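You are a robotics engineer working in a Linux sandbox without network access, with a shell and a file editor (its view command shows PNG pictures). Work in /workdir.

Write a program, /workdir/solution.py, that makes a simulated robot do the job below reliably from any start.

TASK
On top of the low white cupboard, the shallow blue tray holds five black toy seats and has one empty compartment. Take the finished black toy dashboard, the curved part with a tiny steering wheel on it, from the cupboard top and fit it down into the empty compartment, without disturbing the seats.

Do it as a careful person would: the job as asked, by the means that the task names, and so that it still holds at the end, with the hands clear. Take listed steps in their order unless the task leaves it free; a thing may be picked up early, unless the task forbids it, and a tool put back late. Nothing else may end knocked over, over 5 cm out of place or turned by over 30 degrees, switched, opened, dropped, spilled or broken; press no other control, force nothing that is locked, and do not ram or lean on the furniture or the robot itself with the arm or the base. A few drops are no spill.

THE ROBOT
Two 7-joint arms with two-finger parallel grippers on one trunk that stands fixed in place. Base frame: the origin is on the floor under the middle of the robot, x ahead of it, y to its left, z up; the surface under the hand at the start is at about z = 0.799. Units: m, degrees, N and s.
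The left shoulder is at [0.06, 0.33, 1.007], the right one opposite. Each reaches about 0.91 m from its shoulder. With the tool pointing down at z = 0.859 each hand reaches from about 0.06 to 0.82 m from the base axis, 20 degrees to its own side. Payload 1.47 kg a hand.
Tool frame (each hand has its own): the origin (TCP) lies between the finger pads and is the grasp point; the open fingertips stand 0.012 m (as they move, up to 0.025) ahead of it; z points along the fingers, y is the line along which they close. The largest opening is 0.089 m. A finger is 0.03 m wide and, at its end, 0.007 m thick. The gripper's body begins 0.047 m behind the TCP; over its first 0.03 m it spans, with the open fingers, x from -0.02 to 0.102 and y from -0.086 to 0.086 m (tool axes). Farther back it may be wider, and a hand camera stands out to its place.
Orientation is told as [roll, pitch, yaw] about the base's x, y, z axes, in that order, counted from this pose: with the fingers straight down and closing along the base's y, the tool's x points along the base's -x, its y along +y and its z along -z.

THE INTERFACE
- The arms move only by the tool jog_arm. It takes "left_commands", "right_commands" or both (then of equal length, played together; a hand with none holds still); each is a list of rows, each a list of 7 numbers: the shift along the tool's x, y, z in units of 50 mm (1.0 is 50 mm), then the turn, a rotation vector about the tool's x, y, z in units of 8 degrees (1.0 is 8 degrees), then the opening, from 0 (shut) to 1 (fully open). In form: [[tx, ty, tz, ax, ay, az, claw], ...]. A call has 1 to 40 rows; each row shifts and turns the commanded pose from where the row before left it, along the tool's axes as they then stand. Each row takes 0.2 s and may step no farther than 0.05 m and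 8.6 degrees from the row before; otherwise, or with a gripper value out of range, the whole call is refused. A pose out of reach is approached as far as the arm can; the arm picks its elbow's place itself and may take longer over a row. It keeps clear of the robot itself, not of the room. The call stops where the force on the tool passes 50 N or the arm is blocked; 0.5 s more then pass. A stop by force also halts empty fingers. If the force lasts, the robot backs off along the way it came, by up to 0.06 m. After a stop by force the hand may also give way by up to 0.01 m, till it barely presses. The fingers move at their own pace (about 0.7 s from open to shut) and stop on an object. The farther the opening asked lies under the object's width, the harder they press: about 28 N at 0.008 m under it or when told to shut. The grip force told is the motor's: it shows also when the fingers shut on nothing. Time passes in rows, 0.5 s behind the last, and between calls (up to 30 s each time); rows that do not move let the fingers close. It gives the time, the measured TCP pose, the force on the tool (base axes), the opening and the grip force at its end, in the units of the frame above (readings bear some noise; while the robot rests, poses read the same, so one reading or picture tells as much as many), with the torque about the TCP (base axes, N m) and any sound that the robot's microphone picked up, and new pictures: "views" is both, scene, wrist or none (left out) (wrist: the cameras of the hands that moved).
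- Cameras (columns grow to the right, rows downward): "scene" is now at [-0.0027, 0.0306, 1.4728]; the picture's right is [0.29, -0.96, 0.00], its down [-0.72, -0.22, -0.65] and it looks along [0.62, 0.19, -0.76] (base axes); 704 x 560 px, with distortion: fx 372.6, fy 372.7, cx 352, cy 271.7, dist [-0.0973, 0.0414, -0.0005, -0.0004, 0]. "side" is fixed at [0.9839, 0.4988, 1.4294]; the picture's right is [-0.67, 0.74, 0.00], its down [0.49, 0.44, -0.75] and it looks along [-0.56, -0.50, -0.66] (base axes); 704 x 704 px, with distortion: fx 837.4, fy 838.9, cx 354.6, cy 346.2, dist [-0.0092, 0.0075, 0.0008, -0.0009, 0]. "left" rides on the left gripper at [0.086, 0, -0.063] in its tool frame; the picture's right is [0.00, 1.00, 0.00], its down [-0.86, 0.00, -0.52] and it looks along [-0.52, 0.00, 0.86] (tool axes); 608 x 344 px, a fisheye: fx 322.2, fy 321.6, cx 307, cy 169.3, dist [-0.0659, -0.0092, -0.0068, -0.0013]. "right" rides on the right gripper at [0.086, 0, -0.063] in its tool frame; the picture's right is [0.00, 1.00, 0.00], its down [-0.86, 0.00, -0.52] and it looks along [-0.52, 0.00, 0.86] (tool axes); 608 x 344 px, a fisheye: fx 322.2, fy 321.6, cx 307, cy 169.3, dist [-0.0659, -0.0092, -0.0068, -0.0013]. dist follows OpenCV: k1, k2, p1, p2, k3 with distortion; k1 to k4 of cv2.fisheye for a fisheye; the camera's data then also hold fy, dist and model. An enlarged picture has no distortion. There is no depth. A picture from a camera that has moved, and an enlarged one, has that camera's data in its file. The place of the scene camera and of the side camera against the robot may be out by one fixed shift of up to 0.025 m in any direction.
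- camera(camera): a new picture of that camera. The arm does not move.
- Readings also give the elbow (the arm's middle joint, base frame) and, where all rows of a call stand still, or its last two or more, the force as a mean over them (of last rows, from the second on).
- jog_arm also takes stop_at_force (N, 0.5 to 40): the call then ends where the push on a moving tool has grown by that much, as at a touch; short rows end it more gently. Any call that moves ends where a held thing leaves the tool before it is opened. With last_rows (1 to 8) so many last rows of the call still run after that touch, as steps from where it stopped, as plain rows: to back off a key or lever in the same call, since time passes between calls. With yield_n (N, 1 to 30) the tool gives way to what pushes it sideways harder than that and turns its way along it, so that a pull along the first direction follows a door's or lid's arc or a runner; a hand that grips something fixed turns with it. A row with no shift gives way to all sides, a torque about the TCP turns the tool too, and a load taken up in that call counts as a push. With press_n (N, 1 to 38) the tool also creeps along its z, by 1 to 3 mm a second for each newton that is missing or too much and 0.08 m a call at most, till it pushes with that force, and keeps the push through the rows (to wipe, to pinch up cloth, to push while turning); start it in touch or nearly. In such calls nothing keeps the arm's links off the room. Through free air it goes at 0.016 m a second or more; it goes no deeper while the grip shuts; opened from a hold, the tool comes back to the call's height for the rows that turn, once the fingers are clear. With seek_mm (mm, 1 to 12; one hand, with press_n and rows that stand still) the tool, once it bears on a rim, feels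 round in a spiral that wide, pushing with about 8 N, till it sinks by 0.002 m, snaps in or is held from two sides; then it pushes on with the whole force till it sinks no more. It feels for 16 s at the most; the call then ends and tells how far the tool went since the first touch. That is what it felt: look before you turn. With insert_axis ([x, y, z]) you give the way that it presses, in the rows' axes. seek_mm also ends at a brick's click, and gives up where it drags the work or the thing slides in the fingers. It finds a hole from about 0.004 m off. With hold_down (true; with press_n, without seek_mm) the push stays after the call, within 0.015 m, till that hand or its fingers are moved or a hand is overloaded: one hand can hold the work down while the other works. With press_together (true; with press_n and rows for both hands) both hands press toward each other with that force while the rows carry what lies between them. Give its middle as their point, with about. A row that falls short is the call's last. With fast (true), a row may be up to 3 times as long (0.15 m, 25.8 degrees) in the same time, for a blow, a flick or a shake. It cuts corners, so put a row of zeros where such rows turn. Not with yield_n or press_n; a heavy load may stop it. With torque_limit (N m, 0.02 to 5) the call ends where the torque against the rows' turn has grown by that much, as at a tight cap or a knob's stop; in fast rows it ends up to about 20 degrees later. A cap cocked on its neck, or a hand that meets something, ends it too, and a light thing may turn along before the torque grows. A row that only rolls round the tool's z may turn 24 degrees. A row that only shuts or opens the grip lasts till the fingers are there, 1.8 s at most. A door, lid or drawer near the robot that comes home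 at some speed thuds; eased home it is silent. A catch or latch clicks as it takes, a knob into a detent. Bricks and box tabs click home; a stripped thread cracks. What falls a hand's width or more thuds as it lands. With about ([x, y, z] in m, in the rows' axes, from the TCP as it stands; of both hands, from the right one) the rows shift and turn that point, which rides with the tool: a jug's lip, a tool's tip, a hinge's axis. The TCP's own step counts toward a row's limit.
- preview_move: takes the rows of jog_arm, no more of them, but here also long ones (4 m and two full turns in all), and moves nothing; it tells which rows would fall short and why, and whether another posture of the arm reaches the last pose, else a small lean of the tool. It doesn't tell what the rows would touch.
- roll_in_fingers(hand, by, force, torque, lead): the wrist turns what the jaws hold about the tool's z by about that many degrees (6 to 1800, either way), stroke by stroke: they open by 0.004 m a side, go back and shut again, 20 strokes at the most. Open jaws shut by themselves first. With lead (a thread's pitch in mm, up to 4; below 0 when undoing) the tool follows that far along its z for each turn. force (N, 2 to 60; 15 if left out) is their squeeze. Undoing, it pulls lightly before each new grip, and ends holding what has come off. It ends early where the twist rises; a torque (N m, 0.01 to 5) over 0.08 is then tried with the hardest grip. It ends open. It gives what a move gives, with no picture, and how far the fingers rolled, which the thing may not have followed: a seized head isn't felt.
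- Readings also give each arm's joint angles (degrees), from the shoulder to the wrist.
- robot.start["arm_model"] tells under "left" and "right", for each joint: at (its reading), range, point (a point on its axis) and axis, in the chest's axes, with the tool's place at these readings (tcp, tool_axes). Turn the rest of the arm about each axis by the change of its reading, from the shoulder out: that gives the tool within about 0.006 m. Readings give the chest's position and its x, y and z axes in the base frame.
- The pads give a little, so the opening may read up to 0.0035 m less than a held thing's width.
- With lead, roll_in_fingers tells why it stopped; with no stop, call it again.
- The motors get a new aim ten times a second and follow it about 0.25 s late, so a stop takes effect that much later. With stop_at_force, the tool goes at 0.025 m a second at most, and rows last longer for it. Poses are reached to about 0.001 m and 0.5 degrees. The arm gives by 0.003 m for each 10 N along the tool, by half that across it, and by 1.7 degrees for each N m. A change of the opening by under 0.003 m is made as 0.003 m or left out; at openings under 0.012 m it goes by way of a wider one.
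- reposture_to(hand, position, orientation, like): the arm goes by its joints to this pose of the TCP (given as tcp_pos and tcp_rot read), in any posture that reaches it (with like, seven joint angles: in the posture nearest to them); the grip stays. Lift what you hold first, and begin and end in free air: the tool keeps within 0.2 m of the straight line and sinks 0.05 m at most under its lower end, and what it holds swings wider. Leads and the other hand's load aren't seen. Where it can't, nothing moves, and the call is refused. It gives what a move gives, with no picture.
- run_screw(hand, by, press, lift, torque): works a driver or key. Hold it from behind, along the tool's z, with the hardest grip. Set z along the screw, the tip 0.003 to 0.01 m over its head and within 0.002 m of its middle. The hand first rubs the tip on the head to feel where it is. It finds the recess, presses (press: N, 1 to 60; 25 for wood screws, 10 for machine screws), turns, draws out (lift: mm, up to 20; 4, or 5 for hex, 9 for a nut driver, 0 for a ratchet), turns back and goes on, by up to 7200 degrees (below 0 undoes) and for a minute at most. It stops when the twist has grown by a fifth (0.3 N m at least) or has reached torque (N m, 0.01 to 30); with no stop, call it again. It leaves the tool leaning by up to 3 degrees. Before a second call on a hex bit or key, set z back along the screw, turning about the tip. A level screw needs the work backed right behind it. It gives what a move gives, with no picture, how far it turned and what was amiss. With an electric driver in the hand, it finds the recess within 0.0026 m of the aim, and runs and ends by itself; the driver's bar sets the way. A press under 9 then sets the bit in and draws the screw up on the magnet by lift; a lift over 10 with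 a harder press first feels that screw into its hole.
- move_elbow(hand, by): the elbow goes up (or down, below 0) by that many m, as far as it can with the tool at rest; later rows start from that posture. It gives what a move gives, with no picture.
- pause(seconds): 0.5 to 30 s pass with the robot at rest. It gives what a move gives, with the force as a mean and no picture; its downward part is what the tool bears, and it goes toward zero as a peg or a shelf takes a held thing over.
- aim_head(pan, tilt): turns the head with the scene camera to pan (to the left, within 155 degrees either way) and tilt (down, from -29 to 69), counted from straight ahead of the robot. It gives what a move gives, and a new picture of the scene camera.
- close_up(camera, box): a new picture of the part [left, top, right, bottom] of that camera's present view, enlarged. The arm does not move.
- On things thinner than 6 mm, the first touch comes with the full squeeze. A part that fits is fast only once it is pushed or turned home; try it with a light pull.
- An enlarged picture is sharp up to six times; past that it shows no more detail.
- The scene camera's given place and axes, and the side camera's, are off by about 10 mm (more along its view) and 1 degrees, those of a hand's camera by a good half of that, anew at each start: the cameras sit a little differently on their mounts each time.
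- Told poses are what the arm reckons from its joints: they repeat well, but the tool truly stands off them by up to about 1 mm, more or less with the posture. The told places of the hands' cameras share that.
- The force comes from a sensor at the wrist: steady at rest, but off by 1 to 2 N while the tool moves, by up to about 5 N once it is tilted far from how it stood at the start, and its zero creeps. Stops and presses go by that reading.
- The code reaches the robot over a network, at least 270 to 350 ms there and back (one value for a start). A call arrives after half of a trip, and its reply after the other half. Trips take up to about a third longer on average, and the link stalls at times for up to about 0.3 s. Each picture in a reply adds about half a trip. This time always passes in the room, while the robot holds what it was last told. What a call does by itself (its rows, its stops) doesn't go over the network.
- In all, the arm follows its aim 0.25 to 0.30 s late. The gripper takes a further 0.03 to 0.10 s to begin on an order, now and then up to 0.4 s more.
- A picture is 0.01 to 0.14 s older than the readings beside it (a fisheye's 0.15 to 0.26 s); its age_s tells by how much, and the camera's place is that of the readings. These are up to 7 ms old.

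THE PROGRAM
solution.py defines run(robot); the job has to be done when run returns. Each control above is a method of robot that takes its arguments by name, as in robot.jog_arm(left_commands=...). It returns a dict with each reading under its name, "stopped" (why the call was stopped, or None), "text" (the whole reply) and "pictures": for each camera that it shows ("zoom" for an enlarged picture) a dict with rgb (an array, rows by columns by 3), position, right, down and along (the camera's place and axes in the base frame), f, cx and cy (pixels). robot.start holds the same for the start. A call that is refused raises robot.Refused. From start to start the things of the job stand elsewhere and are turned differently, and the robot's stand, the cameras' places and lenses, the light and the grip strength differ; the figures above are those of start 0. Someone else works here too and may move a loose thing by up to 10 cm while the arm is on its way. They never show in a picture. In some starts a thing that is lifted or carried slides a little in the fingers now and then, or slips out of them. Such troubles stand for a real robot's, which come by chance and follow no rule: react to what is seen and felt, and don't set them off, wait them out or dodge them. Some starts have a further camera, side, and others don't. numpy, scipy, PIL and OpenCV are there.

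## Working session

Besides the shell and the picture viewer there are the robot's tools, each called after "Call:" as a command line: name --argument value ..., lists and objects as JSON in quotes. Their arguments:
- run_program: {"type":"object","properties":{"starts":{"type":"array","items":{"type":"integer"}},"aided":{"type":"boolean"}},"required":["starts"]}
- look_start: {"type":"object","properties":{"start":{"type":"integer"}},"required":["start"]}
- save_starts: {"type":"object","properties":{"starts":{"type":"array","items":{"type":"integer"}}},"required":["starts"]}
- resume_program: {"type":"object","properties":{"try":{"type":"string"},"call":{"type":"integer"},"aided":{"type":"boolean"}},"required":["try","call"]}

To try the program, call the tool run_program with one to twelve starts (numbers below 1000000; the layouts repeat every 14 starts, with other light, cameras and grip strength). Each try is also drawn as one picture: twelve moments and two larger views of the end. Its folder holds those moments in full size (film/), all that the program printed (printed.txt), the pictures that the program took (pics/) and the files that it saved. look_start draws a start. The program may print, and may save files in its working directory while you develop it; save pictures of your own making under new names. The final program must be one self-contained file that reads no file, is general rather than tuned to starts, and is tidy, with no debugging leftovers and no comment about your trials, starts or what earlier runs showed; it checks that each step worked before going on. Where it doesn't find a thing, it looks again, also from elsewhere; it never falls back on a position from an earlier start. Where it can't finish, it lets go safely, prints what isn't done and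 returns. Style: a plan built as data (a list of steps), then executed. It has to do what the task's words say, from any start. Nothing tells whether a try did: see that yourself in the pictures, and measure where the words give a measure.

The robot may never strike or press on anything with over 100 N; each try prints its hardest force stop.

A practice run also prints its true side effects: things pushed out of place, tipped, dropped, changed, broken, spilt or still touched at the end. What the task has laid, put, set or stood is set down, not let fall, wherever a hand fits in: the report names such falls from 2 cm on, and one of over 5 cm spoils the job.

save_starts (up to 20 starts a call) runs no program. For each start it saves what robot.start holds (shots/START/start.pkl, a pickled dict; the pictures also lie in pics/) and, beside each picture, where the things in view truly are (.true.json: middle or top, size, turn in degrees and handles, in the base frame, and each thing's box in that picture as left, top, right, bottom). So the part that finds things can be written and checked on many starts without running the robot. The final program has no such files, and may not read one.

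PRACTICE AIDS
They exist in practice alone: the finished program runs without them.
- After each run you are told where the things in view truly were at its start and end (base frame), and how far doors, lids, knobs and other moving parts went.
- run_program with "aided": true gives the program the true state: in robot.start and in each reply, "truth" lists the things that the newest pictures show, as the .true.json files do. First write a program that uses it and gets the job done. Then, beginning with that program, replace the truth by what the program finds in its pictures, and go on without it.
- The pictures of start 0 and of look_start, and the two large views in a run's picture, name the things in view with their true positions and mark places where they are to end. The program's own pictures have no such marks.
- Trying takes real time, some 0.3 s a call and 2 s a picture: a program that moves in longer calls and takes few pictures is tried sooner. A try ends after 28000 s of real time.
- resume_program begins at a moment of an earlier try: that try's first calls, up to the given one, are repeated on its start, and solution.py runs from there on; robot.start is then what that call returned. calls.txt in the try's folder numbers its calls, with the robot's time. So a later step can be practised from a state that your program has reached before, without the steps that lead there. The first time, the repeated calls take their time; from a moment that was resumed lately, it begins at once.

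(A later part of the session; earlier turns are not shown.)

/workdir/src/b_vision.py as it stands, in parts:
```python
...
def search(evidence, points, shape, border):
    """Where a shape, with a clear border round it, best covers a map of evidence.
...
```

Call:
run_program --starts '[36,37,38,39,40,41,42,43,44,45,46,47]' --aided true

```text
start 36: the program ran to its end; ended at 413 s after 213 calls; force stops 0; side effects: none; picture: runs/013_start36/film.png
truly, at the start (base frame, m): finished toy dashboard middle [0.732, 0.072, 0.804], turned -110.0 degrees; front right cell of the blue packing tray top [0.789, 0.013, 0.802], turned -90.0 degrees; parts bin middle [0.79, -0.25, 0.862], turned -93.0 degrees
truly, at the end (base frame, m): finished toy dashboard middle [0.794, 0.014, 0.81], turned -87.0 degrees; front right cell of the blue packing tray top [0.793, 0.007, 0.802], turned -88.0 degrees; yellow weighing dish middle [0.7, 0.335, 0.81], turned -86.0 degrees; toy rear seat middle [0.79, 0.135, 0.809], turned -89.0 degrees; toy rear seat middle [0.792, 0.073, 0.809], turned -89.0 degrees; toy rear seat middle [0.831, 0.137, 0.809], turned -89.0 degrees; blue packing tray middle [0.812, 0.07, 0.808], turned -88.0 degrees; toy rear seat middle [0.833, 0.074, 0.809], turned -89.0 degrees; tape dispenser middle [0.89, 0.27, 0.836], turned -80.0 degrees; toy rear seat middle [0.835, 0.013, 0.809], turned -88.0 degrees
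truly, parts that move: left supply cupboard door turns from 0 (shut) to 108 (open) degrees: 0 at the start, 0 to 0 on the way, 0 at the end
CASE (0, 5, 0)
Could not see it seated: the dashboard stays caught on the rim
Could not locate the dashboard: the dashboard is not where it was seen
Could not locate the dashboard: the dashboard is not in sight
Could not locate the dashboard: the dashboard is not in sight
Could not locate the dashboard: the dashboard is not in sight
Could not locate the dashboard: the dashboard is not in sight
Could not locate the dashboard: the dashboard is not in sight
Could not locate the dashboard: the dashboard is not in sight
Could not locate the dashboard: the dashboard is not in sight
Not done: locate the dashboard, reach for it, take it, carry it to the tray, measure the tray, fit it into the compartment, see it seated, withdraw the hand

start 37: the program ran to its end; ended at 418 s after 218 calls; force stops 0; side effects: none; picture: runs/013_start37/film.png
truly, at the start (base frame, m): finished toy dashboard middle [0.619, 0.207, 0.804], turned 82.0 degrees; front right cell of the blue packing tray top [0.781, -0.002, 0.802], turned -90.0 degrees; yellow weighing dish middle [0.692, 0.32, 0.81], turned -86.0 degrees; parts bin middle [0.69, -0.2, 0.862], turned -93.0 degrees; toy rear seat middle [0.782, 0.126, 0.809], turned -90.0 degrees
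truly, at the end (base frame, m): finished toy dashboard middle [0.788, 0.006, 0.811], turned 90.0 degrees; front right cell of the blue packing tray top [0.792, 0.007, 0.802], turned -89.0 degrees; yellow weighing dish middle [0.692, 0.32, 0.81], turned -86.0 degrees; toy rear seat middle [0.79, 0.135, 0.809], turned -89.0 degrees; tape dispenser middle [0.79, 0.32, 0.836], turned -80.0 degrees; toy rear seat middle [0.791, 0.073, 0.809], turned -89.0 degrees; toy rear seat middle [0.831, 0.136, 0.809], turned -89.0 degrees; blue packing tray middle [0.811, 0.069, 0.808], turned -89.0 degrees; toy rear seat middle [0.832, 0.074, 0.809], turned -89.0 degrees; toy rear seat middle [0.834, 0.012, 0.809], turned -89.0 degrees
truly, parts that move: left supply cupboard door turns from 0 (shut) to 108 (open) degrees: 0 at the start, 0 to 0 on the way, 0 at the end
CASE (-19, 0, 10)
Could not see it seated: the dashboard stays caught on the rim
Could not locate the dashboard: the dashboard is not where it was seen
Could not survey the cupboard top: no compartment stands out as empty
Could not survey the cupboard top: no compartment stands out as empty
Could not locate the dashboard: the dashboard is not in sight
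Could not locate the dashboard: the dashboard is not in sight
Could not survey the cupboard top: no compartment stands out as empty
Could not survey the cupboard top: no compartment stands out as empty
Could not survey the cupboard top: no compartment stands out as empty
Not done: survey the cupboard top, locate the dashboard, reach for it, take it, carry it to the tray, measure the tray, fit it into the compartment, see it seated, withdraw the hand

start 38: the program ran to its end; ended at 227 s after 110 calls; force stops 0; side effects: none; picture: runs/013_start38/film.png
truly, at the start (base frame, m): finished toy dashboard middle [0.58, 0.162, 0.804], turned -64.0 degrees; front right cell of the blue packing tray top [0.829, -0.002, 0.802], turned -90.0 degrees; parts bin middle [0.74, -0.2, 0.862], turned -93.0 degrees; yellow weighing dish middle [0.74, 0.32, 0.81], turned -86.0 degrees
truly, at the end (base frame, m): finished toy dashboard middle [0.831, -0.001, 0.806], turned -89.0 degrees; front right cell of the blue packing tray top [0.83, -0.002, 0.802], turned -90.0 degrees; toy rear seat middle [0.83, 0.126, 0.809], turned -90.0 degrees; toy rear seat middle [0.83, 0.064, 0.809], turned -90.0 degrees; blue packing tray middle [0.85, 0.06, 0.808], turned -90.0 degrees; toy rear seat middle [0.871, 0.126, 0.809], turned -90.0 degrees; toy rear seat middle [0.871, 0.064, 0.809], turned -90.0 degrees; yellow weighing dish middle [0.74, 0.32, 0.81], turned -86.0 degrees; toy rear seat middle [0.872, 0.002, 0.809], turned -90.0 degrees; parts bin middle [0.74, -0.2, 0.862], turned -93.0 degrees; tape dispenser middle [0.84, 0.32, 0.836], turned -80.0 degrees
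truly, parts that move: left supply cupboard door turns from 0 (shut) to 108 (open) degrees: 0 at the start, 0 to 0 on the way, 0 at the end
CASE (-30, 0, 10)
Could not see it seated: the dashboard lies beside the tray
CASE (0, 3, 0)
Done: the dashboard lies in the compartment.

start 39: the program ran to its end; ended at 122 s after 63 calls; force stops 0; side effects: none; picture: runs/013_start39/film.png
truly, at the start (base frame, m): finished toy dashboard middle [0.545, 0.099, 0.804], turned -118.0 degrees; front right cell of the blue packing tray top [0.752, -0.052, 0.802], turned -90.0 degrees; parts bin middle [0.69, -0.25, 0.862], turned -93.0 degrees; toy rear seat middle [0.753, 0.014, 0.809], turned -90.0 degrees; yellow weighing dish middle [0.663, 0.27, 0.81], turned -86.0 degrees; toy rear seat middle [0.794, -0.048, 0.809], turned -90.0 degrees
truly, at the end (base frame, m): finished toy dashboard middle [0.75, -0.053, 0.806], turned -100.0 degrees; front right cell of the blue packing tray top [0.752, -0.052, 0.802], turned -90.0 degrees; toy rear seat middle [0.753, 0.014, 0.809], turned -90.0 degrees; toy rear seat middle [0.753, 0.076, 0.809], turned -90.0 degrees; blue packing tray middle [0.773, 0.01, 0.808], turned -90.0 degrees; toy rear seat middle [0.794, 0.014, 0.809], turned -90.0 degrees; toy rear seat middle [0.794, 0.076, 0.809], turned -90.0 degrees; toy rear seat middle [0.794, -0.048, 0.809], turned -90.0 degrees; yellow weighing dish middle [0.663, 0.27, 0.81], turned -86.0 degrees; parts bin middle [0.69, -0.25, 0.862], turned -93.0 degrees; tape dispenser middle [0.79, 0.27, 0.836], turned -80.0 degrees
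truly, parts that move: left supply cupboard door turns from 0 (shut) to 108 (open) degrees: 0 at the start, 0 to 0 on the way, 0 at the end
CASE (-14, 0, 8)
Done: the dashboard lies in the compartment.

start 40: the program ran to its end; ended at 191 s after 93 calls; force stops 0; side effects: none; picture: runs/013_start40/film.png
truly, at the start (base frame, m): finished toy dashboard middle [0.599, 0.048, 0.804], turned 86.0 degrees; front right cell of the blue packing tray top [0.693, -0.002, 0.802], turned -90.0 degrees; yellow weighing dish middle [0.604, 0.32, 0.81], turned -86.0 degrees; toy rear seat middle [0.694, 0.126, 0.809], turned -90.0 degrees; toy rear seat middle [0.694, 0.064, 0.809], turned -90.0 degrees; toy rear seat middle [0.735, 0.126, 0.809], turned -90.0 degrees; blue packing tray middle [0.714, 0.06, 0.808], turned -90.0 degrees; toy rear seat middle [0.735, 0.064, 0.809], turned -90.0 degrees
truly, at the end (base frame, m): finished toy dashboard middle [0.692, -0.001, 0.806], turned 77.0 degrees; front right cell of the blue packing tray top [0.69, -0.002, 0.802], turned -91.0 degrees; toy rear seat middle [0.692, 0.064, 0.809], turned -91.0 degrees; toy rear seat middle [0.693, 0.126, 0.809], turned -91.0 degrees; blue packing tray middle [0.711, 0.06, 0.808], turned -91.0 degrees; toy rear seat middle [0.733, 0.064, 0.809], turned -91.0 degrees; toy rear seat middle [0.734, 0.126, 0.809], turned -91.0 degrees; toy rear seat middle [0.731, 0.001, 0.809], turned -91.0 degrees; yellow weighing dish middle [0.604, 0.32, 0.81], turned -86.0 degrees; parts bin middle [0.74, -0.2, 0.862], turned -93.0 degrees
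truly, parts that move: left supply cupboard door turns from 0 (shut) to 108 (open) degrees: 0 at the start, 0 to 0 on the way, 0 at the end; right supply cupboard door turns from 0 (shut) to 108 (open) degrees: 0 at the start, 0 to 0 on the way, 0 at the end
CASE (5, 0, 0)
Done: the dashboard lies in the compartment.

start 41: the program ran to its end; ended at 274 s after 140 calls; force stops 0; side effects: none; picture: runs/013_start41/film.png
truly, at the start (base frame, m): finished toy dashboard middle [0.569, -0.008, 0.804], turned -40.0 degrees; front right cell of the blue packing tray top [0.739, -0.052, 0.802], turned -90.0 degrees; yellow weighing dish middle [0.65, 0.27, 0.81], turned -86.0 degrees; toy rear seat middle [0.74, 0.076, 0.809], turned -90.0 degrees; toy rear seat middle [0.74, 0.014, 0.809], turned -90.0 degrees; toy rear seat middle [0.781, 0.076, 0.809], turned -90.0 degrees; blue packing tray middle [0.76, 0.01, 0.808], turned -90.0 degrees; toy rear seat middle [0.781, 0.014, 0.809], turned -90.0 degrees; toy rear seat middle [0.781, -0.048, 0.809], turned -90.0 degrees
truly, at the end (base frame, m): finished toy dashboard middle [0.739, -0.056, 0.806], turned -106.0 degrees; front right cell of the blue packing tray top [0.74, -0.052, 0.802], turned -90.0 degrees; toy rear seat middle [0.74, 0.014, 0.809], turned -90.0 degrees; toy rear seat middle [0.74, 0.076, 0.809], turned -90.0 degrees; blue packing tray middle [0.76, 0.01, 0.808], turned -90.0 degrees; toy rear seat middle [0.781, 0.014, 0.809], turned -90.0 degrees; toy rear seat middle [0.781, 0.076, 0.809], turned -90.0 degrees; toy rear seat middle [0.781, -0.048, 0.809], turned -90.0 degrees; yellow weighing dish middle [0.65, 0.27, 0.81], turned -86.0 degrees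; parts bin middle [0.74, -0.2, 0.862], turned -93.0 degrees
truly, parts that move: right supply cupboard door turns from 0 (shut) to 108 (open) degrees: 0 at the start, 0 to 0 on the way, 0 at the end
CASE (-24, 0, 10)
Could not see it seated: the dashboard lies beside the tray
CASE (0, -3, 0)
Done: the dashboard lies in the compartment.

start 42: the program ran to its end; ended at 269 s after 129 calls; force stops 0; side effects: none; picture: runs/013_start42/film.png
truly, at the start (base frame, m): finished toy dashboard middle [0.665, 0.235, 0.804], turned 151.0 degrees; front right cell of the blue packing tray top [0.74, -0.002, 0.802], turned -90.0 degrees; parts bin middle [0.69, -0.2, 0.862], turned -93.0 degrees; yellow weighing dish middle [0.651, 0.32, 0.81], turned -86.0 degrees; toy rear seat middle [0.741, 0.064, 0.809], turned -90.0 degrees; toy rear seat middle [0.782, 0.002, 0.809], turned -90.0 degrees; blue packing tray middle [0.761, 0.06, 0.808], turned -90.0 degrees
truly, at the end (base frame, m): finished toy dashboard middle [0.741, 0.001, 0.809], turned 91.0 degrees; front right cell of the blue packing tray top [0.74, -0.002, 0.802], turned -90.0 degrees; yellow weighing dish middle [0.651, 0.32, 0.81], turned -86.0 degrees; toy rear seat middle [0.741, 0.126, 0.809], turned -90.0 degrees; toy rear seat middle [0.741, 0.064, 0.809], turned -90.0 degrees; toy rear seat middle [0.782, 0.126, 0.809], turned -90.0 degrees; blue packing tray middle [0.761, 0.06, 0.808], turned -90.0 degrees; tape dispenser middle [0.79, 0.32, 0.836], turned -80.0 degrees; toy rear seat middle [0.782, 0.064, 0.809], turned -90.0 degrees; toy rear seat middle [0.782, 0.002, 0.809], turned -90.0 degrees
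truly, parts that move: left supply cupboard door turns from 0 (shut) to 108 (open) degrees: 0 at the start, 0 to 0 on the way, 0 at the end
CASE (0, 3, 0)
Could not see it seated: the dashboard is not on the tray
Could not locate the dashboard: the dashboard is not where it was seen
Could not locate the dashboard: the dashboard is not in sight
Could not locate the dashboard: the dashboard is not in sight
Could not locate the dashboard: the dashboard is not in sight
Could not locate the dashboard: the dashboard is not in sight
Could not locate the dashboard: the dashboard is not in sight
Could not locate the dashboard: the dashboard is not in sight
Could not locate the dashboard: the dashboard is not in sight
Not done: locate the dashboard, reach for it, take it, carry it to the tray, measure the tray, fit it into the compartment, see it seated, withdraw the hand

start 43: the program ran to its end; ended at 255 s after 129 calls; force stops 0; side effects: none; picture: runs/013_start43/film.png
truly, at the start (base frame, m): finished toy dashboard middle [0.59, -0.034, 0.804], turned 4.0 degrees; front right cell of the blue packing tray top [0.739, -0.067, 0.802], turned -90.0 degrees; yellow weighing dish middle [0.65, 0.255, 0.81], turned -86.0 degrees; toy rear seat middle [0.74, 0.061, 0.809], turned -90.0 degrees; toy rear seat middle [0.74, -0.001, 0.809], turned -90.0 degrees; toy rear seat middle [0.781, 0.061, 0.809], turned -90.0 degrees; blue packing tray middle [0.76, -0.005, 0.808], turned -90.0 degrees; toy rear seat middle [0.781, -0.001, 0.809], turned -90.0 degrees; parts bin middle [0.74, -0.2, 0.862], turned -93.0 degrees
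truly, at the end (base frame, m): finished toy dashboard middle [0.751, -0.07, 0.819], turned 86.0 degrees; front right cell of the blue packing tray top [0.74, -0.067, 0.802], turned -90.0 degrees; yellow weighing dish middle [0.65, 0.255, 0.81], turned -86.0 degrees; toy rear seat middle [0.74, 0.061, 0.809], turned -90.0 degrees; toy rear seat middle [0.74, -0.001, 0.809], turned -90.0 degrees; toy rear seat middle [0.781, 0.061, 0.809], turned -90.0 degrees; blue packing tray middle [0.76, -0.005, 0.808], turned -90.0 degrees; toy rear seat middle [0.781, -0.001, 0.809], turned -90.0 degrees; toy rear seat middle [0.781, -0.063, 0.809], turned -90.0 degrees; tape dispenser middle [0.84, 0.32, 0.836], turned -80.0 degrees; parts bin middle [0.74, -0.2, 0.862], turned -93.0 degrees
truly, parts that move: right supply cupboard door turns from 0 (shut) to 108 (open) degrees: 0 at the start, 0 to 0 on the way, 0 at the end
CASE (0, -6, 0)
Could not see it seated: the dashboard is not on the tray
Could not locate the dashboard: the dashboard is not where it was seen
Could not locate the dashboard: the dashboard is not in sight
Could not locate the dashboard: the dashboard is not in sight
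Could not locate the dashboard: the dashboard is not in sight
Could not locate the dashboard: the dashboard is not in sight
Could not locate the dashboard: the dashboard is not in sight
Could not locate the dashboard: the dashboard is not in sight
Could not locate the dashboard: the dashboard is not in sight
Not done: locate the dashboard, reach for it, take it, carry it to the tray, measure the tray, fit it into the compartment, see it seated, withdraw the hand

start 44: the program ran to its end; ended at 436 s after 221 calls; force stops 0; side effects: none; picture: runs/013_start44/film.png
truly, at the start (base frame, m): finished toy dashboard middle [0.533, 0.043, 0.804], turned -55.0 degrees; front right cell of the blue packing tray top [0.689, -0.037, 0.802], turned -90.0 degrees; parts bin middle [0.69, -0.2, 0.862], turned -93.0 degrees; yellow weighing dish middle [0.6, 0.285, 0.81], turned -86.0 degrees; toy rear seat middle [0.69, 0.029, 0.809], turned -90.0 degrees; toy rear seat middle [0.731, -0.033, 0.809], turned -90.0 degrees; blue packing tray middle [0.71, 0.025, 0.808], turned -90.0 degrees
truly, at the end (base frame, m): finished toy dashboard middle [0.653, -0.033, 0.81], turned -100.0 degrees; front right cell of the blue packing tray top [0.689, -0.037, 0.802], turned -90.0 degrees; toy rear seat middle [0.69, 0.029, 0.809], turned -90.0 degrees; blue packing tray middle [0.71, 0.025, 0.808], turned -90.0 degrees; toy rear seat middle [0.731, -0.033, 0.809], turned -90.0 degrees; toy rear seat middle [0.731, 0.029, 0.809], turned -90.0 degrees; toy rear seat middle [0.69, 0.091, 0.809], turned -90.0 degrees; toy rear seat middle [0.731, 0.091, 0.809], turned -90.0 degrees; parts bin middle [0.69, -0.2, 0.862], turned -93.0 degrees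; yellow weighing dish middle [0.6, 0.285, 0.81], turned -86.0 degrees; tape dispenser middle [0.79, 0.32, 0.836], turned -80.0 degrees
truly, parts that move: right supply cupboard door turns from 0 (shut) to 108 (open) degrees: 0 at the start, 0 to 0 on the way, 0 at the end; left supply cupboard door turns from 0 (shut) to 108 (open) degrees: 0 at the start, 0 to 0 on the way, 0 at the end
CASE (0, -3, 0)
Could not fit it into the compartment: the arm stopped: stopped in row 2 (left hand): the held thing left the tool; the commanded pose is now the measured one
Could not see it seated: the dashboard lies beside the tray
CASE (-37, 0, 10)
Could not see it seated: the dashboard stays caught on the rim
Could not locate the dashboard: the dashboard is not where it was seen
Could not locate the dashboard: the dashboard is not in sight
Could not locate the dashboard: the dashboard is not in sight
Could not locate the dashboard: the dashboard is not in sight
Could not locate the dashboard: the dashboard is not where it was seen
Could not locate the dashboard: the dashboard is not where it was seen
Not done: locate the dashboard, reach for it, take it, carry it to the tray, measure the tray, fit it into the compartment, see it seated, withdraw the hand

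start 45: the program ran to its end; ended at 153 s after 85 calls; force stops 0; side effects: none; picture: runs/013_start45/film.png
truly, at the start (base frame, m): finished toy dashboard middle [0.574, 0.229, 0.804], turned 111.0 degrees; front right cell of the blue packing tray top [0.739, -0.01, 0.802], turned -90.0 degrees; yellow weighing dish middle [0.65, 0.312, 0.81], turned -86.0 degrees; lot card middle [0.56, 0.61, 0.761], turned -94.0 degrees; toy rear seat middle [0.74, 0.118, 0.809], turned -90.0 degrees; tape dispenser middle [0.84, 0.27, 0.836], turned -80.0 degrees; toy rear seat middle [0.781, 0.118, 0.809], turned -90.0 degrees; toy rear seat middle [0.74, 0.056, 0.809], turned -90.0 degrees; blue packing tray middle [0.76, 0.052, 0.808], turned -90.0 degrees; toy rear seat middle [0.781, 0.056, 0.809], turned -90.0 degrees
truly, at the end (base frame, m): finished toy dashboard middle [0.736, -0.013, 0.806], turned -102.0 degrees; front right cell of the blue packing tray top [0.739, -0.01, 0.802], turned -90.0 degrees; toy rear seat middle [0.74, 0.056, 0.809], turned -90.0 degrees; toy rear seat middle [0.74, 0.118, 0.809], turned -90.0 degrees; blue packing tray middle [0.76, 0.052, 0.808], turned -90.0 degrees; toy rear seat middle [0.781, 0.056, 0.809], turned -90.0 degrees; toy rear seat middle [0.781, 0.118, 0.809], turned -90.0 degrees; toy rear seat middle [0.781, -0.006, 0.809], turned -90.0 degrees; yellow weighing dish middle [0.65, 0.312, 0.81], turned -86.0 degrees; tape dispenser middle [0.84, 0.27, 0.836], turned -80.0 degrees; parts bin middle [0.74, -0.25, 0.862], turned -93.0 degrees
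truly, parts that move: left supply cupboard door turns from 0 (shut) to 108 (open) degrees: 0 at the start, 0 to 0 on the way, 0 at the end
Could not carry it to the tray: the arm stopped: stopped in row 8 (left hand): the held thing left the tool; the commanded pose is now the measured one
CASE (-5, 0, 0)
Done: the dashboard lies in the compartment.

start 46: the program ran to its end; ended at 121 s after 63 calls; force stops 0; side effects: none; picture: runs/013_start46/film.png
truly, at the start (base frame, m): finished toy dashboard middle [0.584, 0.19, 0.804], turned 52.0 degrees; front right cell of the blue packing tray top [0.689, 0.064, 0.802], turned -90.0 degrees; yellow weighing dish middle [0.6, 0.386, 0.81], turned -86.0 degrees; toy rear seat middle [0.69, 0.192, 0.809], turned -90.0 degrees; toy rear seat middle [0.69, 0.13, 0.809], turned -90.0 degrees; parts bin middle [0.69, -0.2, 0.862], turned -93.0 degrees; blue packing tray middle [0.71, 0.126, 0.808], turned -90.0 degrees; toy rear seat middle [0.731, 0.192, 0.809], turned -90.0 degrees; toy rear seat middle [0.731, 0.13, 0.809], turned -90.0 degrees
truly, at the end (base frame, m): finished toy dashboard middle [0.688, 0.064, 0.806], turned 88.0 degrees; front right cell of the blue packing tray top [0.69, 0.064, 0.802], turned -90.0 degrees; toy rear seat middle [0.69, 0.13, 0.809], turned -90.0 degrees; toy rear seat middle [0.69, 0.192, 0.809], turned -90.0 degrees; blue packing tray middle [0.71, 0.126, 0.808], turned -90.0 degrees; toy rear seat middle [0.731, 0.13, 0.809], turned -90.0 degrees; toy rear seat middle [0.731, 0.192, 0.809], turned -90.0 degrees; toy rear seat middle [0.731, 0.068, 0.809], turned -90.0 degrees; yellow weighing dish middle [0.6, 0.386, 0.81], turned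 -86.0 degrees; tape dispenser middle [0.79, 0.32, 0.836], turned -80.0 degrees; parts bin middle [0.69, -0.2, 0.862], turned -93.0 degrees
truly, parts that move: left supply cupboard door turns from 0 (shut) to 108 (open) degrees: 0 at the start, 0 to 0 on the way, 0 at the end
CASE (-9, 0, 4)
Done: the dashboard lies in the compartment.

start 47: the program ran to its end; ended at 422 s after 209 calls; force stops 0; side effects: none; picture: runs/013_start47/film.png
truly, at the start (base frame, m): finished toy dashboard middle [0.54, 0.052, 0.804], turned -167.0 degrees; front right cell of the blue packing tray top [0.689, -0.042, 0.802], turned -90.0 degrees; parts bin middle [0.69, -0.2, 0.862], turned -93.0 degrees; yellow weighing dish middle [0.6, 0.28, 0.81], turned -86.0 degrees; toy rear seat middle [0.69, 0.086, 0.809], turned -90.0 degrees; toy rear seat middle [0.731, -0.038, 0.809], turned -90.0 degrees; toy rear seat middle [0.69, 0.024, 0.809], turned -90.0 degrees; blue packing tray middle [0.71, 0.02, 0.808], turned -90.0 degrees; toy rear seat middle [0.731, 0.086, 0.809], turned -90.0 degrees
truly, at the end (base frame, m): finished toy dashboard middle [0.651, -0.035, 0.81], turned -100.0 degrees; front right cell of the blue packing tray top [0.689, -0.042, 0.802], turned -90.0 degrees; toy rear seat middle [0.69, 0.024, 0.809], turned -90.0 degrees; blue packing tray middle [0.71, 0.02, 0.808], turned -90.0 degrees; toy rear seat middle [0.731, -0.038, 0.809], turned -90.0 degrees; toy rear seat middle [0.731, 0.024, 0.809], turned -90.0 degrees; toy rear seat middle [0.69, 0.086, 0.809], turned -90.0 degrees; toy rear seat middle [0.731, 0.086, 0.809], turned -90.0 degrees; parts bin middle [0.69, -0.2, 0.862], turned -93.0 degrees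; yellow weighing dish middle [0.6, 0.28, 0.81], turned -86.0 degrees; tape dispenser middle [0.79, 0.32, 0.836], turned -80.0 degrees
truly, parts that move: left supply cupboard door turns from 0 (shut) to 108 (open) degrees: 0 at the start, 0 to 0 on the way, 0 at the end; right supply cupboard door turns from 0 (shut) to 108 (open) degrees: 0 at the start, 0 to 0 on the way, 0 at the end
CASE (-37, 0, 10)
Could not see it seated: the dashboard stays caught on the rim
Could not locate the dashboard: the dashboard is not where it was seen
Could not locate the dashboard: the dashboard is not where it was seen
Could not locate the dashboard: the dashboard is not where it was seen
Could not locate the dashboard: the dashboard is not where it was seen
Could not locate the dashboard: the dashboard is not where it was seen
Could not locate the dashboard: the dashboard is not where it was seen
Could not locate the dashboard: the dashboard is not where it was seen
Could not locate the dashboard: the dashboard is not where it was seen
Not done: locate the dashboard, reach for it, take it, carry it to the tray, measure the tray, fit it into the compartment, see it seated, withdraw the hand
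```

```bash
cd /workdir && for s in 36 37 40 42 43 44 47; do echo == $s; awk '/^see_it/{f=1;print;next} /^[a-z]/{f=0} f' runs/013_start$s/log.txt | python3 -c "
import sys,re
best=None
def fl():
    global best
    if best: print(re.sub(r' d=.*?\] \[.*?\]','',best[1]).rstrip()[:130]); best=None
for l in sys.stdin:
    m=re.search(r'fit faint s=([0-9.]+)',l)
    if m:
        if not best or float(m[1])>best[0]: best=(float(m[1]),l)
    elif 'push' in l or 'stopped' in l or 'SETBACK' in l or l.startswith('see') or ('preview' in l and 'every row' not in l):
        fl(); print(re.sub(r'q=.*F=','F=',l).rstrip()[:150])
fl()
"; done
```

```text
== 36
see_it_seated
  fit faint s=0.65 [786.2  22.4 806.5] [-13.5  12.2 -90.4] ([0.791, 0.02, 0.81], -91.0, 55)
  push [ 0.2 -6.7] [780.7  65.3 845.6] [180.  -45.  -21.4] [781.2  48.3 845.6] [180.  -45.  -21.4] cpu=0.1
  fit faint s=0.66 [786.9  16.  805.3] [-14.5  12.1 -90. ] ([0.791, 0.014, 0.81], -90.0, 55)
  push [-0.6 -0.3] [800.3  48.9 845.6] [180.  -45.  -21.7] [787.4  42.2 845.6] [180.  -45.  -21.7] cpu=0.1
  fit faint s=0.63 [783.   15.6 806.7] [-10.1  11.8 -89.9] ([0.787, 0.014, 0.81], -90.0, 55)
  push [3.6 0.1] [751.6  28.2 845.6] [180.  -45.  -23.1] [766.2  28.7 845.6] [180.  -45.  -23.1] cpu=0.1
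  fit faint s=0.65 [790.3  15.5 806.6] [-13.4  12.  -87.9] ([0.794, 0.014, 0.81], -88.0, 55)
  push [-3.8  0.2] [817.6  33.2 845.6] [180.  -45.  -22.1] [788.9  34.6 845.6] [180.  -45.  -22.1] cpu=0.1
  fit faint s=0.67 [784.4  16.4 806.6] [-14.3  12.  -88.8] ([0.789, 0.014, 0.81], -89.0, 55)
  push [ 2.  -0.7] [755.7  35.9 845.6] [180.  -45.  -22.8] [767.8  32.1 845.6] [180.  -45.  -22.8] cpu=0.1
  SETBACK the dashboard stays caught on the rim
== 37
see_it_seated
  fit faint s=0.54 [764.3  -2.3 811.7] [44.1 -0.4 90.4] ([0.762, -0.002, 0.813], 90.0, 107)
  push [19.6  0.4] [722.9   0.  842.3] [180.  -45.  -25.7] [751.8   0.6 842.3] [180.  -45.  -25.7] cpu=0.1
  fit faint s=0.45 [780.5  -4.  809.7] [35.4  2.7 86.6] ([0.777, -0.003, 0.811], 88.0, 97)
  push [5.4 2.3] [741.   -8.9 842.3] [180.  -45.  -25.3] [755.7  -2.6 842.3] [180.  -45.  -25.3] cpu=0.1
  fit faint s=0.45 [784.   -2.6 809.4] [33.2  2.2 87.6] ([0.781, -0.002, 0.811], 89.0, 97)
  push [2.1 0.8] [744.4  -7.  842.3] [180.  -45.  -25.2] [755.8  -2.4 842.3] [180.  -45.  -25.2] cpu=0.1
  fit faint s=0.43 [783.6  -2.1 810.2] [35.8  0.5 89.7] ([0.781, -0.002, 0.811], 89.0, 97)
  push [1.8 0.3] [743.5  -2.3 842.3] [180.  -45.  -25.1] [754.8  -0.7 842.3] [180.  -45.  -25.1] cpu=0.3
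  fit faint s=0.46 [783.8  -2.8 810.1] [36.   2.3 88.1] ([0.781, -0.002, 0.811], 89.0, 97)
  push [1.5 1.3] [761.5 -31.3 842.3] [180. -45. -26.] [770.6 -23.6 842.3] [180. -45. -26.] cpu=0.1
  SETBACK the dashboard stays caught on the rim
== 40
see_it_seated
  fit faint s=0.58 [701.2  -4.9 806.2] [-12.2  -1.2  98.6] ([0.698, -0.004, 0.81], 98.0, 51)
  push [-5.8  1. ] [720.7 -17.3 844.6] [180.  -45.  -28.1] [703.7 -14.4 844.6] [180.  -45.  -28.1] cpu=0.2
  fit faint s=0.61 [697.5   1.5 808. ] [-16.6  -1.   82.6] ([0.695, 0.004, 0.811], 82.0, 49)
  push [-0.2 -5.8] [693.7  44.4 844.6] [180.  -45.  -25.2] [693.1  28.7 844.6] [180.  -45.  -25.2] cpu=0.4
  fit faint s=0.58 [697.2  -3.6 804.9] [-7.1  9.9 83.6] ([0.695, 0.0, 0.81], 82.0, 56)
  push [-0.5 -1.8] [701.9  36.7 844.6] [180. -45. -27.] [693.    5.7 844.6] [180. -45. -27.] cpu=0.3
  fit faint s=0.57 [693.5  -4.3 801.4] [ 1.3 -0.2 76.6] ([0.692, -0.001, 0.806], 77.0, 66)
== 42
see_it_seated
  fit faint s=0.38 [748.7  -0.4 806.2] [41.5 -1.5 90.9] ([0.741, 0.001, 0.809], 91.0, 60)
  SETBACK the dashboard is not on the tray
== 43
see_it_seated
  fit faint s=0.30 [704.1 -56.9 814. ] [65.6  2.  88.7] ([0.751, -0.07, 0.819], 86.0, 142)
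  SETBACK the dashboard is not on the tray
== 44
see_it_seated
  fit faint s=0.67 [661.9 -29.4 806.7] [ 44.3   1.3 -89.7] ([0.662, -0.034, 0.811], -90.0, 108)
  push [-29.9   2.9] [685.4 -28.1 845.2] [180.  -45.  -30.3] [646.1 -24.3 845.2] [180.  -45.  -30.3] cpu=0.1
  fit faint s=0.67 [644.7 -26.1 799.2] [ -0.3   1.3 -94.2] ([0.65, -0.03, 0.804], -95.0, 66)
  SETBACK the dashboard lies beside the tray
see_it_seated
  fit faint s=0.66 [664.  -33.  807.6] [ 46.5   3.  -97.8] ([0.664, -0.038, 0.811], -99.0, 111)
  push [-30.    1.3] [687.4 -32.7 845.7] [180.  -45.  -30.7] [647.9 -31.  845.7] [180.  -45.  -30.7] cpu=0.1
  fit faint s=0.60 [653.6 -29.7 803.2] [ 40.5   1.9 -98.7] ([0.655, -0.034, 0.81], -99.0, 103)
  push [-29.7   3.9] [671.1 -29.5 845.7] [180.  -45.  -30.8] [632.4 -24.5 845.7] [180.  -45.  -30.8] cpu=0.1
  fit faint s=0.59 [652.1 -29.  805.8] [ 37.6   0.1 -99.3] ([0.654, -0.033, 0.81], -100.0, 102)
  push [-29.6   4.6] [670.1 -29.2 845.7] [180.  -45.  -30.7] [631.9 -23.3 845.7] [180.  -45.  -30.7] cpu=0.1
  fit faint s=0.58 [652.4 -29.1 805.2] [ 39.7   0.8 -99.1] ([0.654, -0.033, 0.81], -100.0, 102)
  push [-29.7   4.5] [670.  -29.1 845.7] [180.  -45.  -30.8] [631.7 -23.3 845.7] [180.  -45.  -30.8] cpu=0.0
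  fit faint s=0.59 [652.2 -28.6 805.5] [ 40.5   1.9 -99. ] ([0.653, -0.033, 0.81], -100.0, 102)
  push [-29.6   4.7] [672.4 -29.5 845.7] [180.  -45.  -30.8] [633.9 -23.4 845.7] [180.  -45.  -30.8] cpu=0.1
  SETBACK the dashboard stays caught on the rim
== 47
see_it_seated
  fit faint s=0.75 [669.5 -36.4 806.8] [ 56.6   2.9 -91.9] ([0.667, -0.04, 0.812], -92.0, 117)
  push [25. -3.] [638.7 -15.1 845.5] [180. -45. -30.] [687.  -21.  845.5] [180. -45. -30.] cpu=0.1
  fit faint s=0.76 [666.6 -38.1 806.2] [ 48.3   1.9 -96.7] ([0.665, -0.041, 0.812], -97.0, 112)
  push [-29.9   2.4] [688.7 -37.9 845.5] [180.  -45.  -30.9] [649.4 -34.7 845.5] [180.  -45.  -30.9] cpu=0.2
  fit faint s=0.73 [657.1 -35.9 804. ] [ 38.3  -0.5 -97.7] ([0.656, -0.038, 0.81], -97.0, 104)
  push [-29.7   4. ] [675.  -35.1 845.5] [180. -45. -31.] [636.3 -29.9 845.5] [180. -45. -31.] cpu=0.1
  fit faint s=0.75 [655.8 -33.7 804.4] [ 38.5  -0.8 -98.2] ([0.655, -0.036, 0.81], -98.0, 103)
  push [-29.4   5.7] [673.9 -33.4 845.5] [180.  -45.  -30.9] [635.4 -25.9 845.5] [180.  -45.  -30.9] cpu=0.0
  fit faint s=0.72 [654.2 -33.2 803.4] [ 37.   -2.2 -99.3] ([0.654, -0.035, 0.81], -99.0, 102)
  push [-29.4   6.2] [672.5 -33.4 845.5] [180.  -45.  -30.9] [634.1 -25.4 845.5] [180.  -45.  -30.9] cpu=0.0
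  SETBACK the dashboard stays caught on the rim
```

```bash
cd /workdir && ls && wc -l src/* && cat dev/build.sh && cat src/a_geometry.py
```

```text
dev
keep
pics
runs
shots
solution.py
src
start0
viz
  148 src/a_geometry.py
  337 src/b_vision.py
  135 src/c_hand.py
  112 src/d_planner.py
  259 src/e_job.py
  991 total
#!/bin/bash
# usage: build.sh [extra files...]
cd /workdir; cat src/[a-e]_*.py "$@" > solution.py; python3 -c "import solution" && wc -l solution.py
"""Fit the toy dashboard into the empty compartment of the blue tray.

The left hand takes the dashboard by its two ends, carries it low over the cupboard top, lowers it
into the mouth of the compartment and lets it settle. Everything is measured with the cameras, by
fitting the outlines of the tray and of the dashboard to the pictures.

Lengths are in metres and angles in degrees. A pose is a 4 x 4 matrix. A shape is a list of convex
pieces, each given by its corners.
"""
import collections
import contextlib
import itertools

import cv2
import numpy as np
from scipy.ndimage import (binary_closing, binary_dilation, binary_erosion, binary_fill_holes, binary_opening,
                           distance_transform_edt, gaussian_filter1d, map_coordinates)
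from scipy.spatial import ConvexHull
from scipy.spatial.transform import Rotation

MM = 0.001
NOMINAL_TOP = 0.7995                                  # height of the cupboard top
WORK_MIDDLE, WORK_HALF_SIZE = (0.65, 0.0), (0.5, 0.7)  # the area in front of the robot that is searched


# ---------------------------------------------------------------------------------------- poses

def frame(position=(0, 0, 0), axes=np.eye(3)):
    pose = np.eye(4)
    pose[:3, :3], pose[:3, 3] = axes, position
    return pose


def shift(x=0.0, y=0.0, z=0.0):
    return frame((x, y, z))


def turn(axes, angles):
    return frame(axes=Rotation.from_euler(axes, angles, degrees=True).as_matrix())


def nudge(step):
    """The pose for a shift in mm and a rotation vector in degrees."""
    return frame(np.multiply(step[:3], MM), cv2.Rodrigues(np.radians(step[3:6]))[0])


def inverse(pose):
    return np.linalg.inv(pose)


def moved(pose, points):
    return np.asarray(points) @ pose[:3, :3].T + pose[:3, 3]


def unit(vector):
    return np.divide(vector, np.linalg.norm(vector))


def rotation_vector(pose):
    return Rotation.from_matrix(pose[:3, :3]).as_rotvec(degrees=True)


def difference(a, b):
    """The distance and the angle between two poses."""
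    return np.linalg.norm(a[:3, 3] - b[:3, 3]), np.linalg.norm(rotation_vector(inverse(a) @ b))


def near(a, b, distance, angle):
    return all(np.less(difference(a, b), (distance, angle)))


def between(a, b, step=0.02, swing=5.0):
    """Evenly spaced poses on the straight way from a to b, without a."""
    distance, angle = difference(a, b)
    count = int(max(distance / step, angle / swing)) + 1
    spin = rotation_vector(inverse(a) @ b)
    return [shift(*(b - a)[:3, 3] * t) @ a @ nudge([0, 0, 0, *spin * t]) for t in np.arange(1, count + 1) / count]


# --------------------------------------------------------------------------------------- shapes

def box(xs, ys, zs):
    return list(itertools.product(xs, ys, zs))


def dashboard_shape():
    """Lying on its feet and tab: x runs toward the hook, y toward the tab, z up from the surface."""
    half = 25.6
    top = [(half * t, 10.1 - 8.5 * t * t, z) for t in (-1, -.8, -.55, -.28, 0, .28, .55, .8, 1) for z in (6.6, 7.7)]
    face = [(side * x, y, z) for side in (-1, 1) for x, y, z in ((half, -7, 7.6), (15.4, -7, 8.5), (half, -6.8, -1.5))]
    hood = box((-20.5, -3.9), [-7], [7.5]) + box((-15.5, -7.9), [-8.4], (8.4, 10.4)) + [(-12.1, 5, 8)]
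    tab = box((-4.3, 4.3), (8, 19.5), (5.6, 7))
    console = box((-3.6, 3.6), (-8.6, -6.5), (-4.7, 7.1))
    wheel = [(-12.1 + 5.6 * np.cos(a), y, 2.2 + 5.6 * np.sin(a)) for a in np.arange(12) * np.pi / 6 for y in (-13.7, -12.9)]
    column = box((-13.8, -10.4), (-13.3, -7), (0.5, 3.9))
    hook = [(x, y, z) for z in (5.5, 6.9)
            for x, y in ((half, -5.3), (28.2, -5.6), (29.6, -4.8), (30.2, -2.8), (29.7, -1.2), (half, -4.1))]
    feet = [[(side * x, y, z) for x in (half - 1, half)
             for y, z in ((-2.8, -3.8), (-1.8, -3.8), (-7.1, -1.5), (-7.1, 6.6), (1.6, 6.6))] for side in (-1, 1)]
    resting = shift(z=2.8 * MM) @ turn("x", -24)
    return [moved(resting, np.array(piece) * MM) for piece in [top + face, hood, tab, console, wheel, column, hook, *feet]]


def fingertip(opening):
    """How far the fingertips stand ahead of the TCP; they move on an arc."""
    return -0.0299 + np.sqrt(0.055 ** 2 - (opening / 2 - 0.009) ** 2)


def on_both_fingers(pieces, opening):
    return [(np.array(piece) * MM + (0, opening / 2, fingertip(opening))) * (1, side, 1) for piece in pieces for side in (-1, 1)]


def pad_shape(opening):
    return on_both_fingers([box((-14.7, 14.7), (0, 7.7), (-38, -1))], opening)


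def link_shape(opening):
    stem = box((-9, 9), (3, 13), (-48, -8))
    link = [(x, y, z) for x in (-9, 9) for y, z in ((13, -36), (28, -48), (39, -58), (47, -73), (45, -80), (24, -104), (0, -48))]
    return on_both_fingers([stem, link], opening)


def hand_shape(opening):
    """Fingers, gripper body, cable plug and wrist, in the tool frame."""
    body = box((-22, 22), (-51, 51), [-47]) + box((-37, 37), (-51, 51), [-150])
    plug = box((-53, -30), (-18, 18), (-118, -80))
    wrist = [(50 * np.cos(a), 50 * np.sin(a), z) for a in np.arange(8) * np.pi / 4 for z in (-300, -170)]
    return pad_shape(opening) + link_shape(opening) + [np.array(piece) * MM for piece in (body, plug, wrist)]


def skin(shape, spacing=0.008):
    """Points along the edges of a shape."""
    points = []
    for piece in shape:
        edges = {tuple(sorted(edge)) for face in ConvexHull(piece).simplices for edge in itertools.combinations(face, 2)}
        points += [np.linspace(piece[i], piece[j], int(np.linalg.norm(piece[i] - piece[j]) / spacing) + 2) for i, j in edges]
    return np.unique(np.vstack(points).round(4), axis=0)


DASHBOARD = dashboard_shape()
DASHBOARD_CORNERS = np.vstack(DASHBOARD)

# The tray's frame lies under its middle, with x along its length.
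RIM, FLOOR = 0.016, 0.002
TRAY = [np.array(box((-0.094, 0.094), (-0.042, 0.042), (0, RIM - MM)))]
CELL_SIZE = np.array([0.060, 0.039])
CELLS = [shift(x, y, FLOOR) for x in (-0.062, 0, 0.062) for y in (-0.0205, 0.0205)]
```

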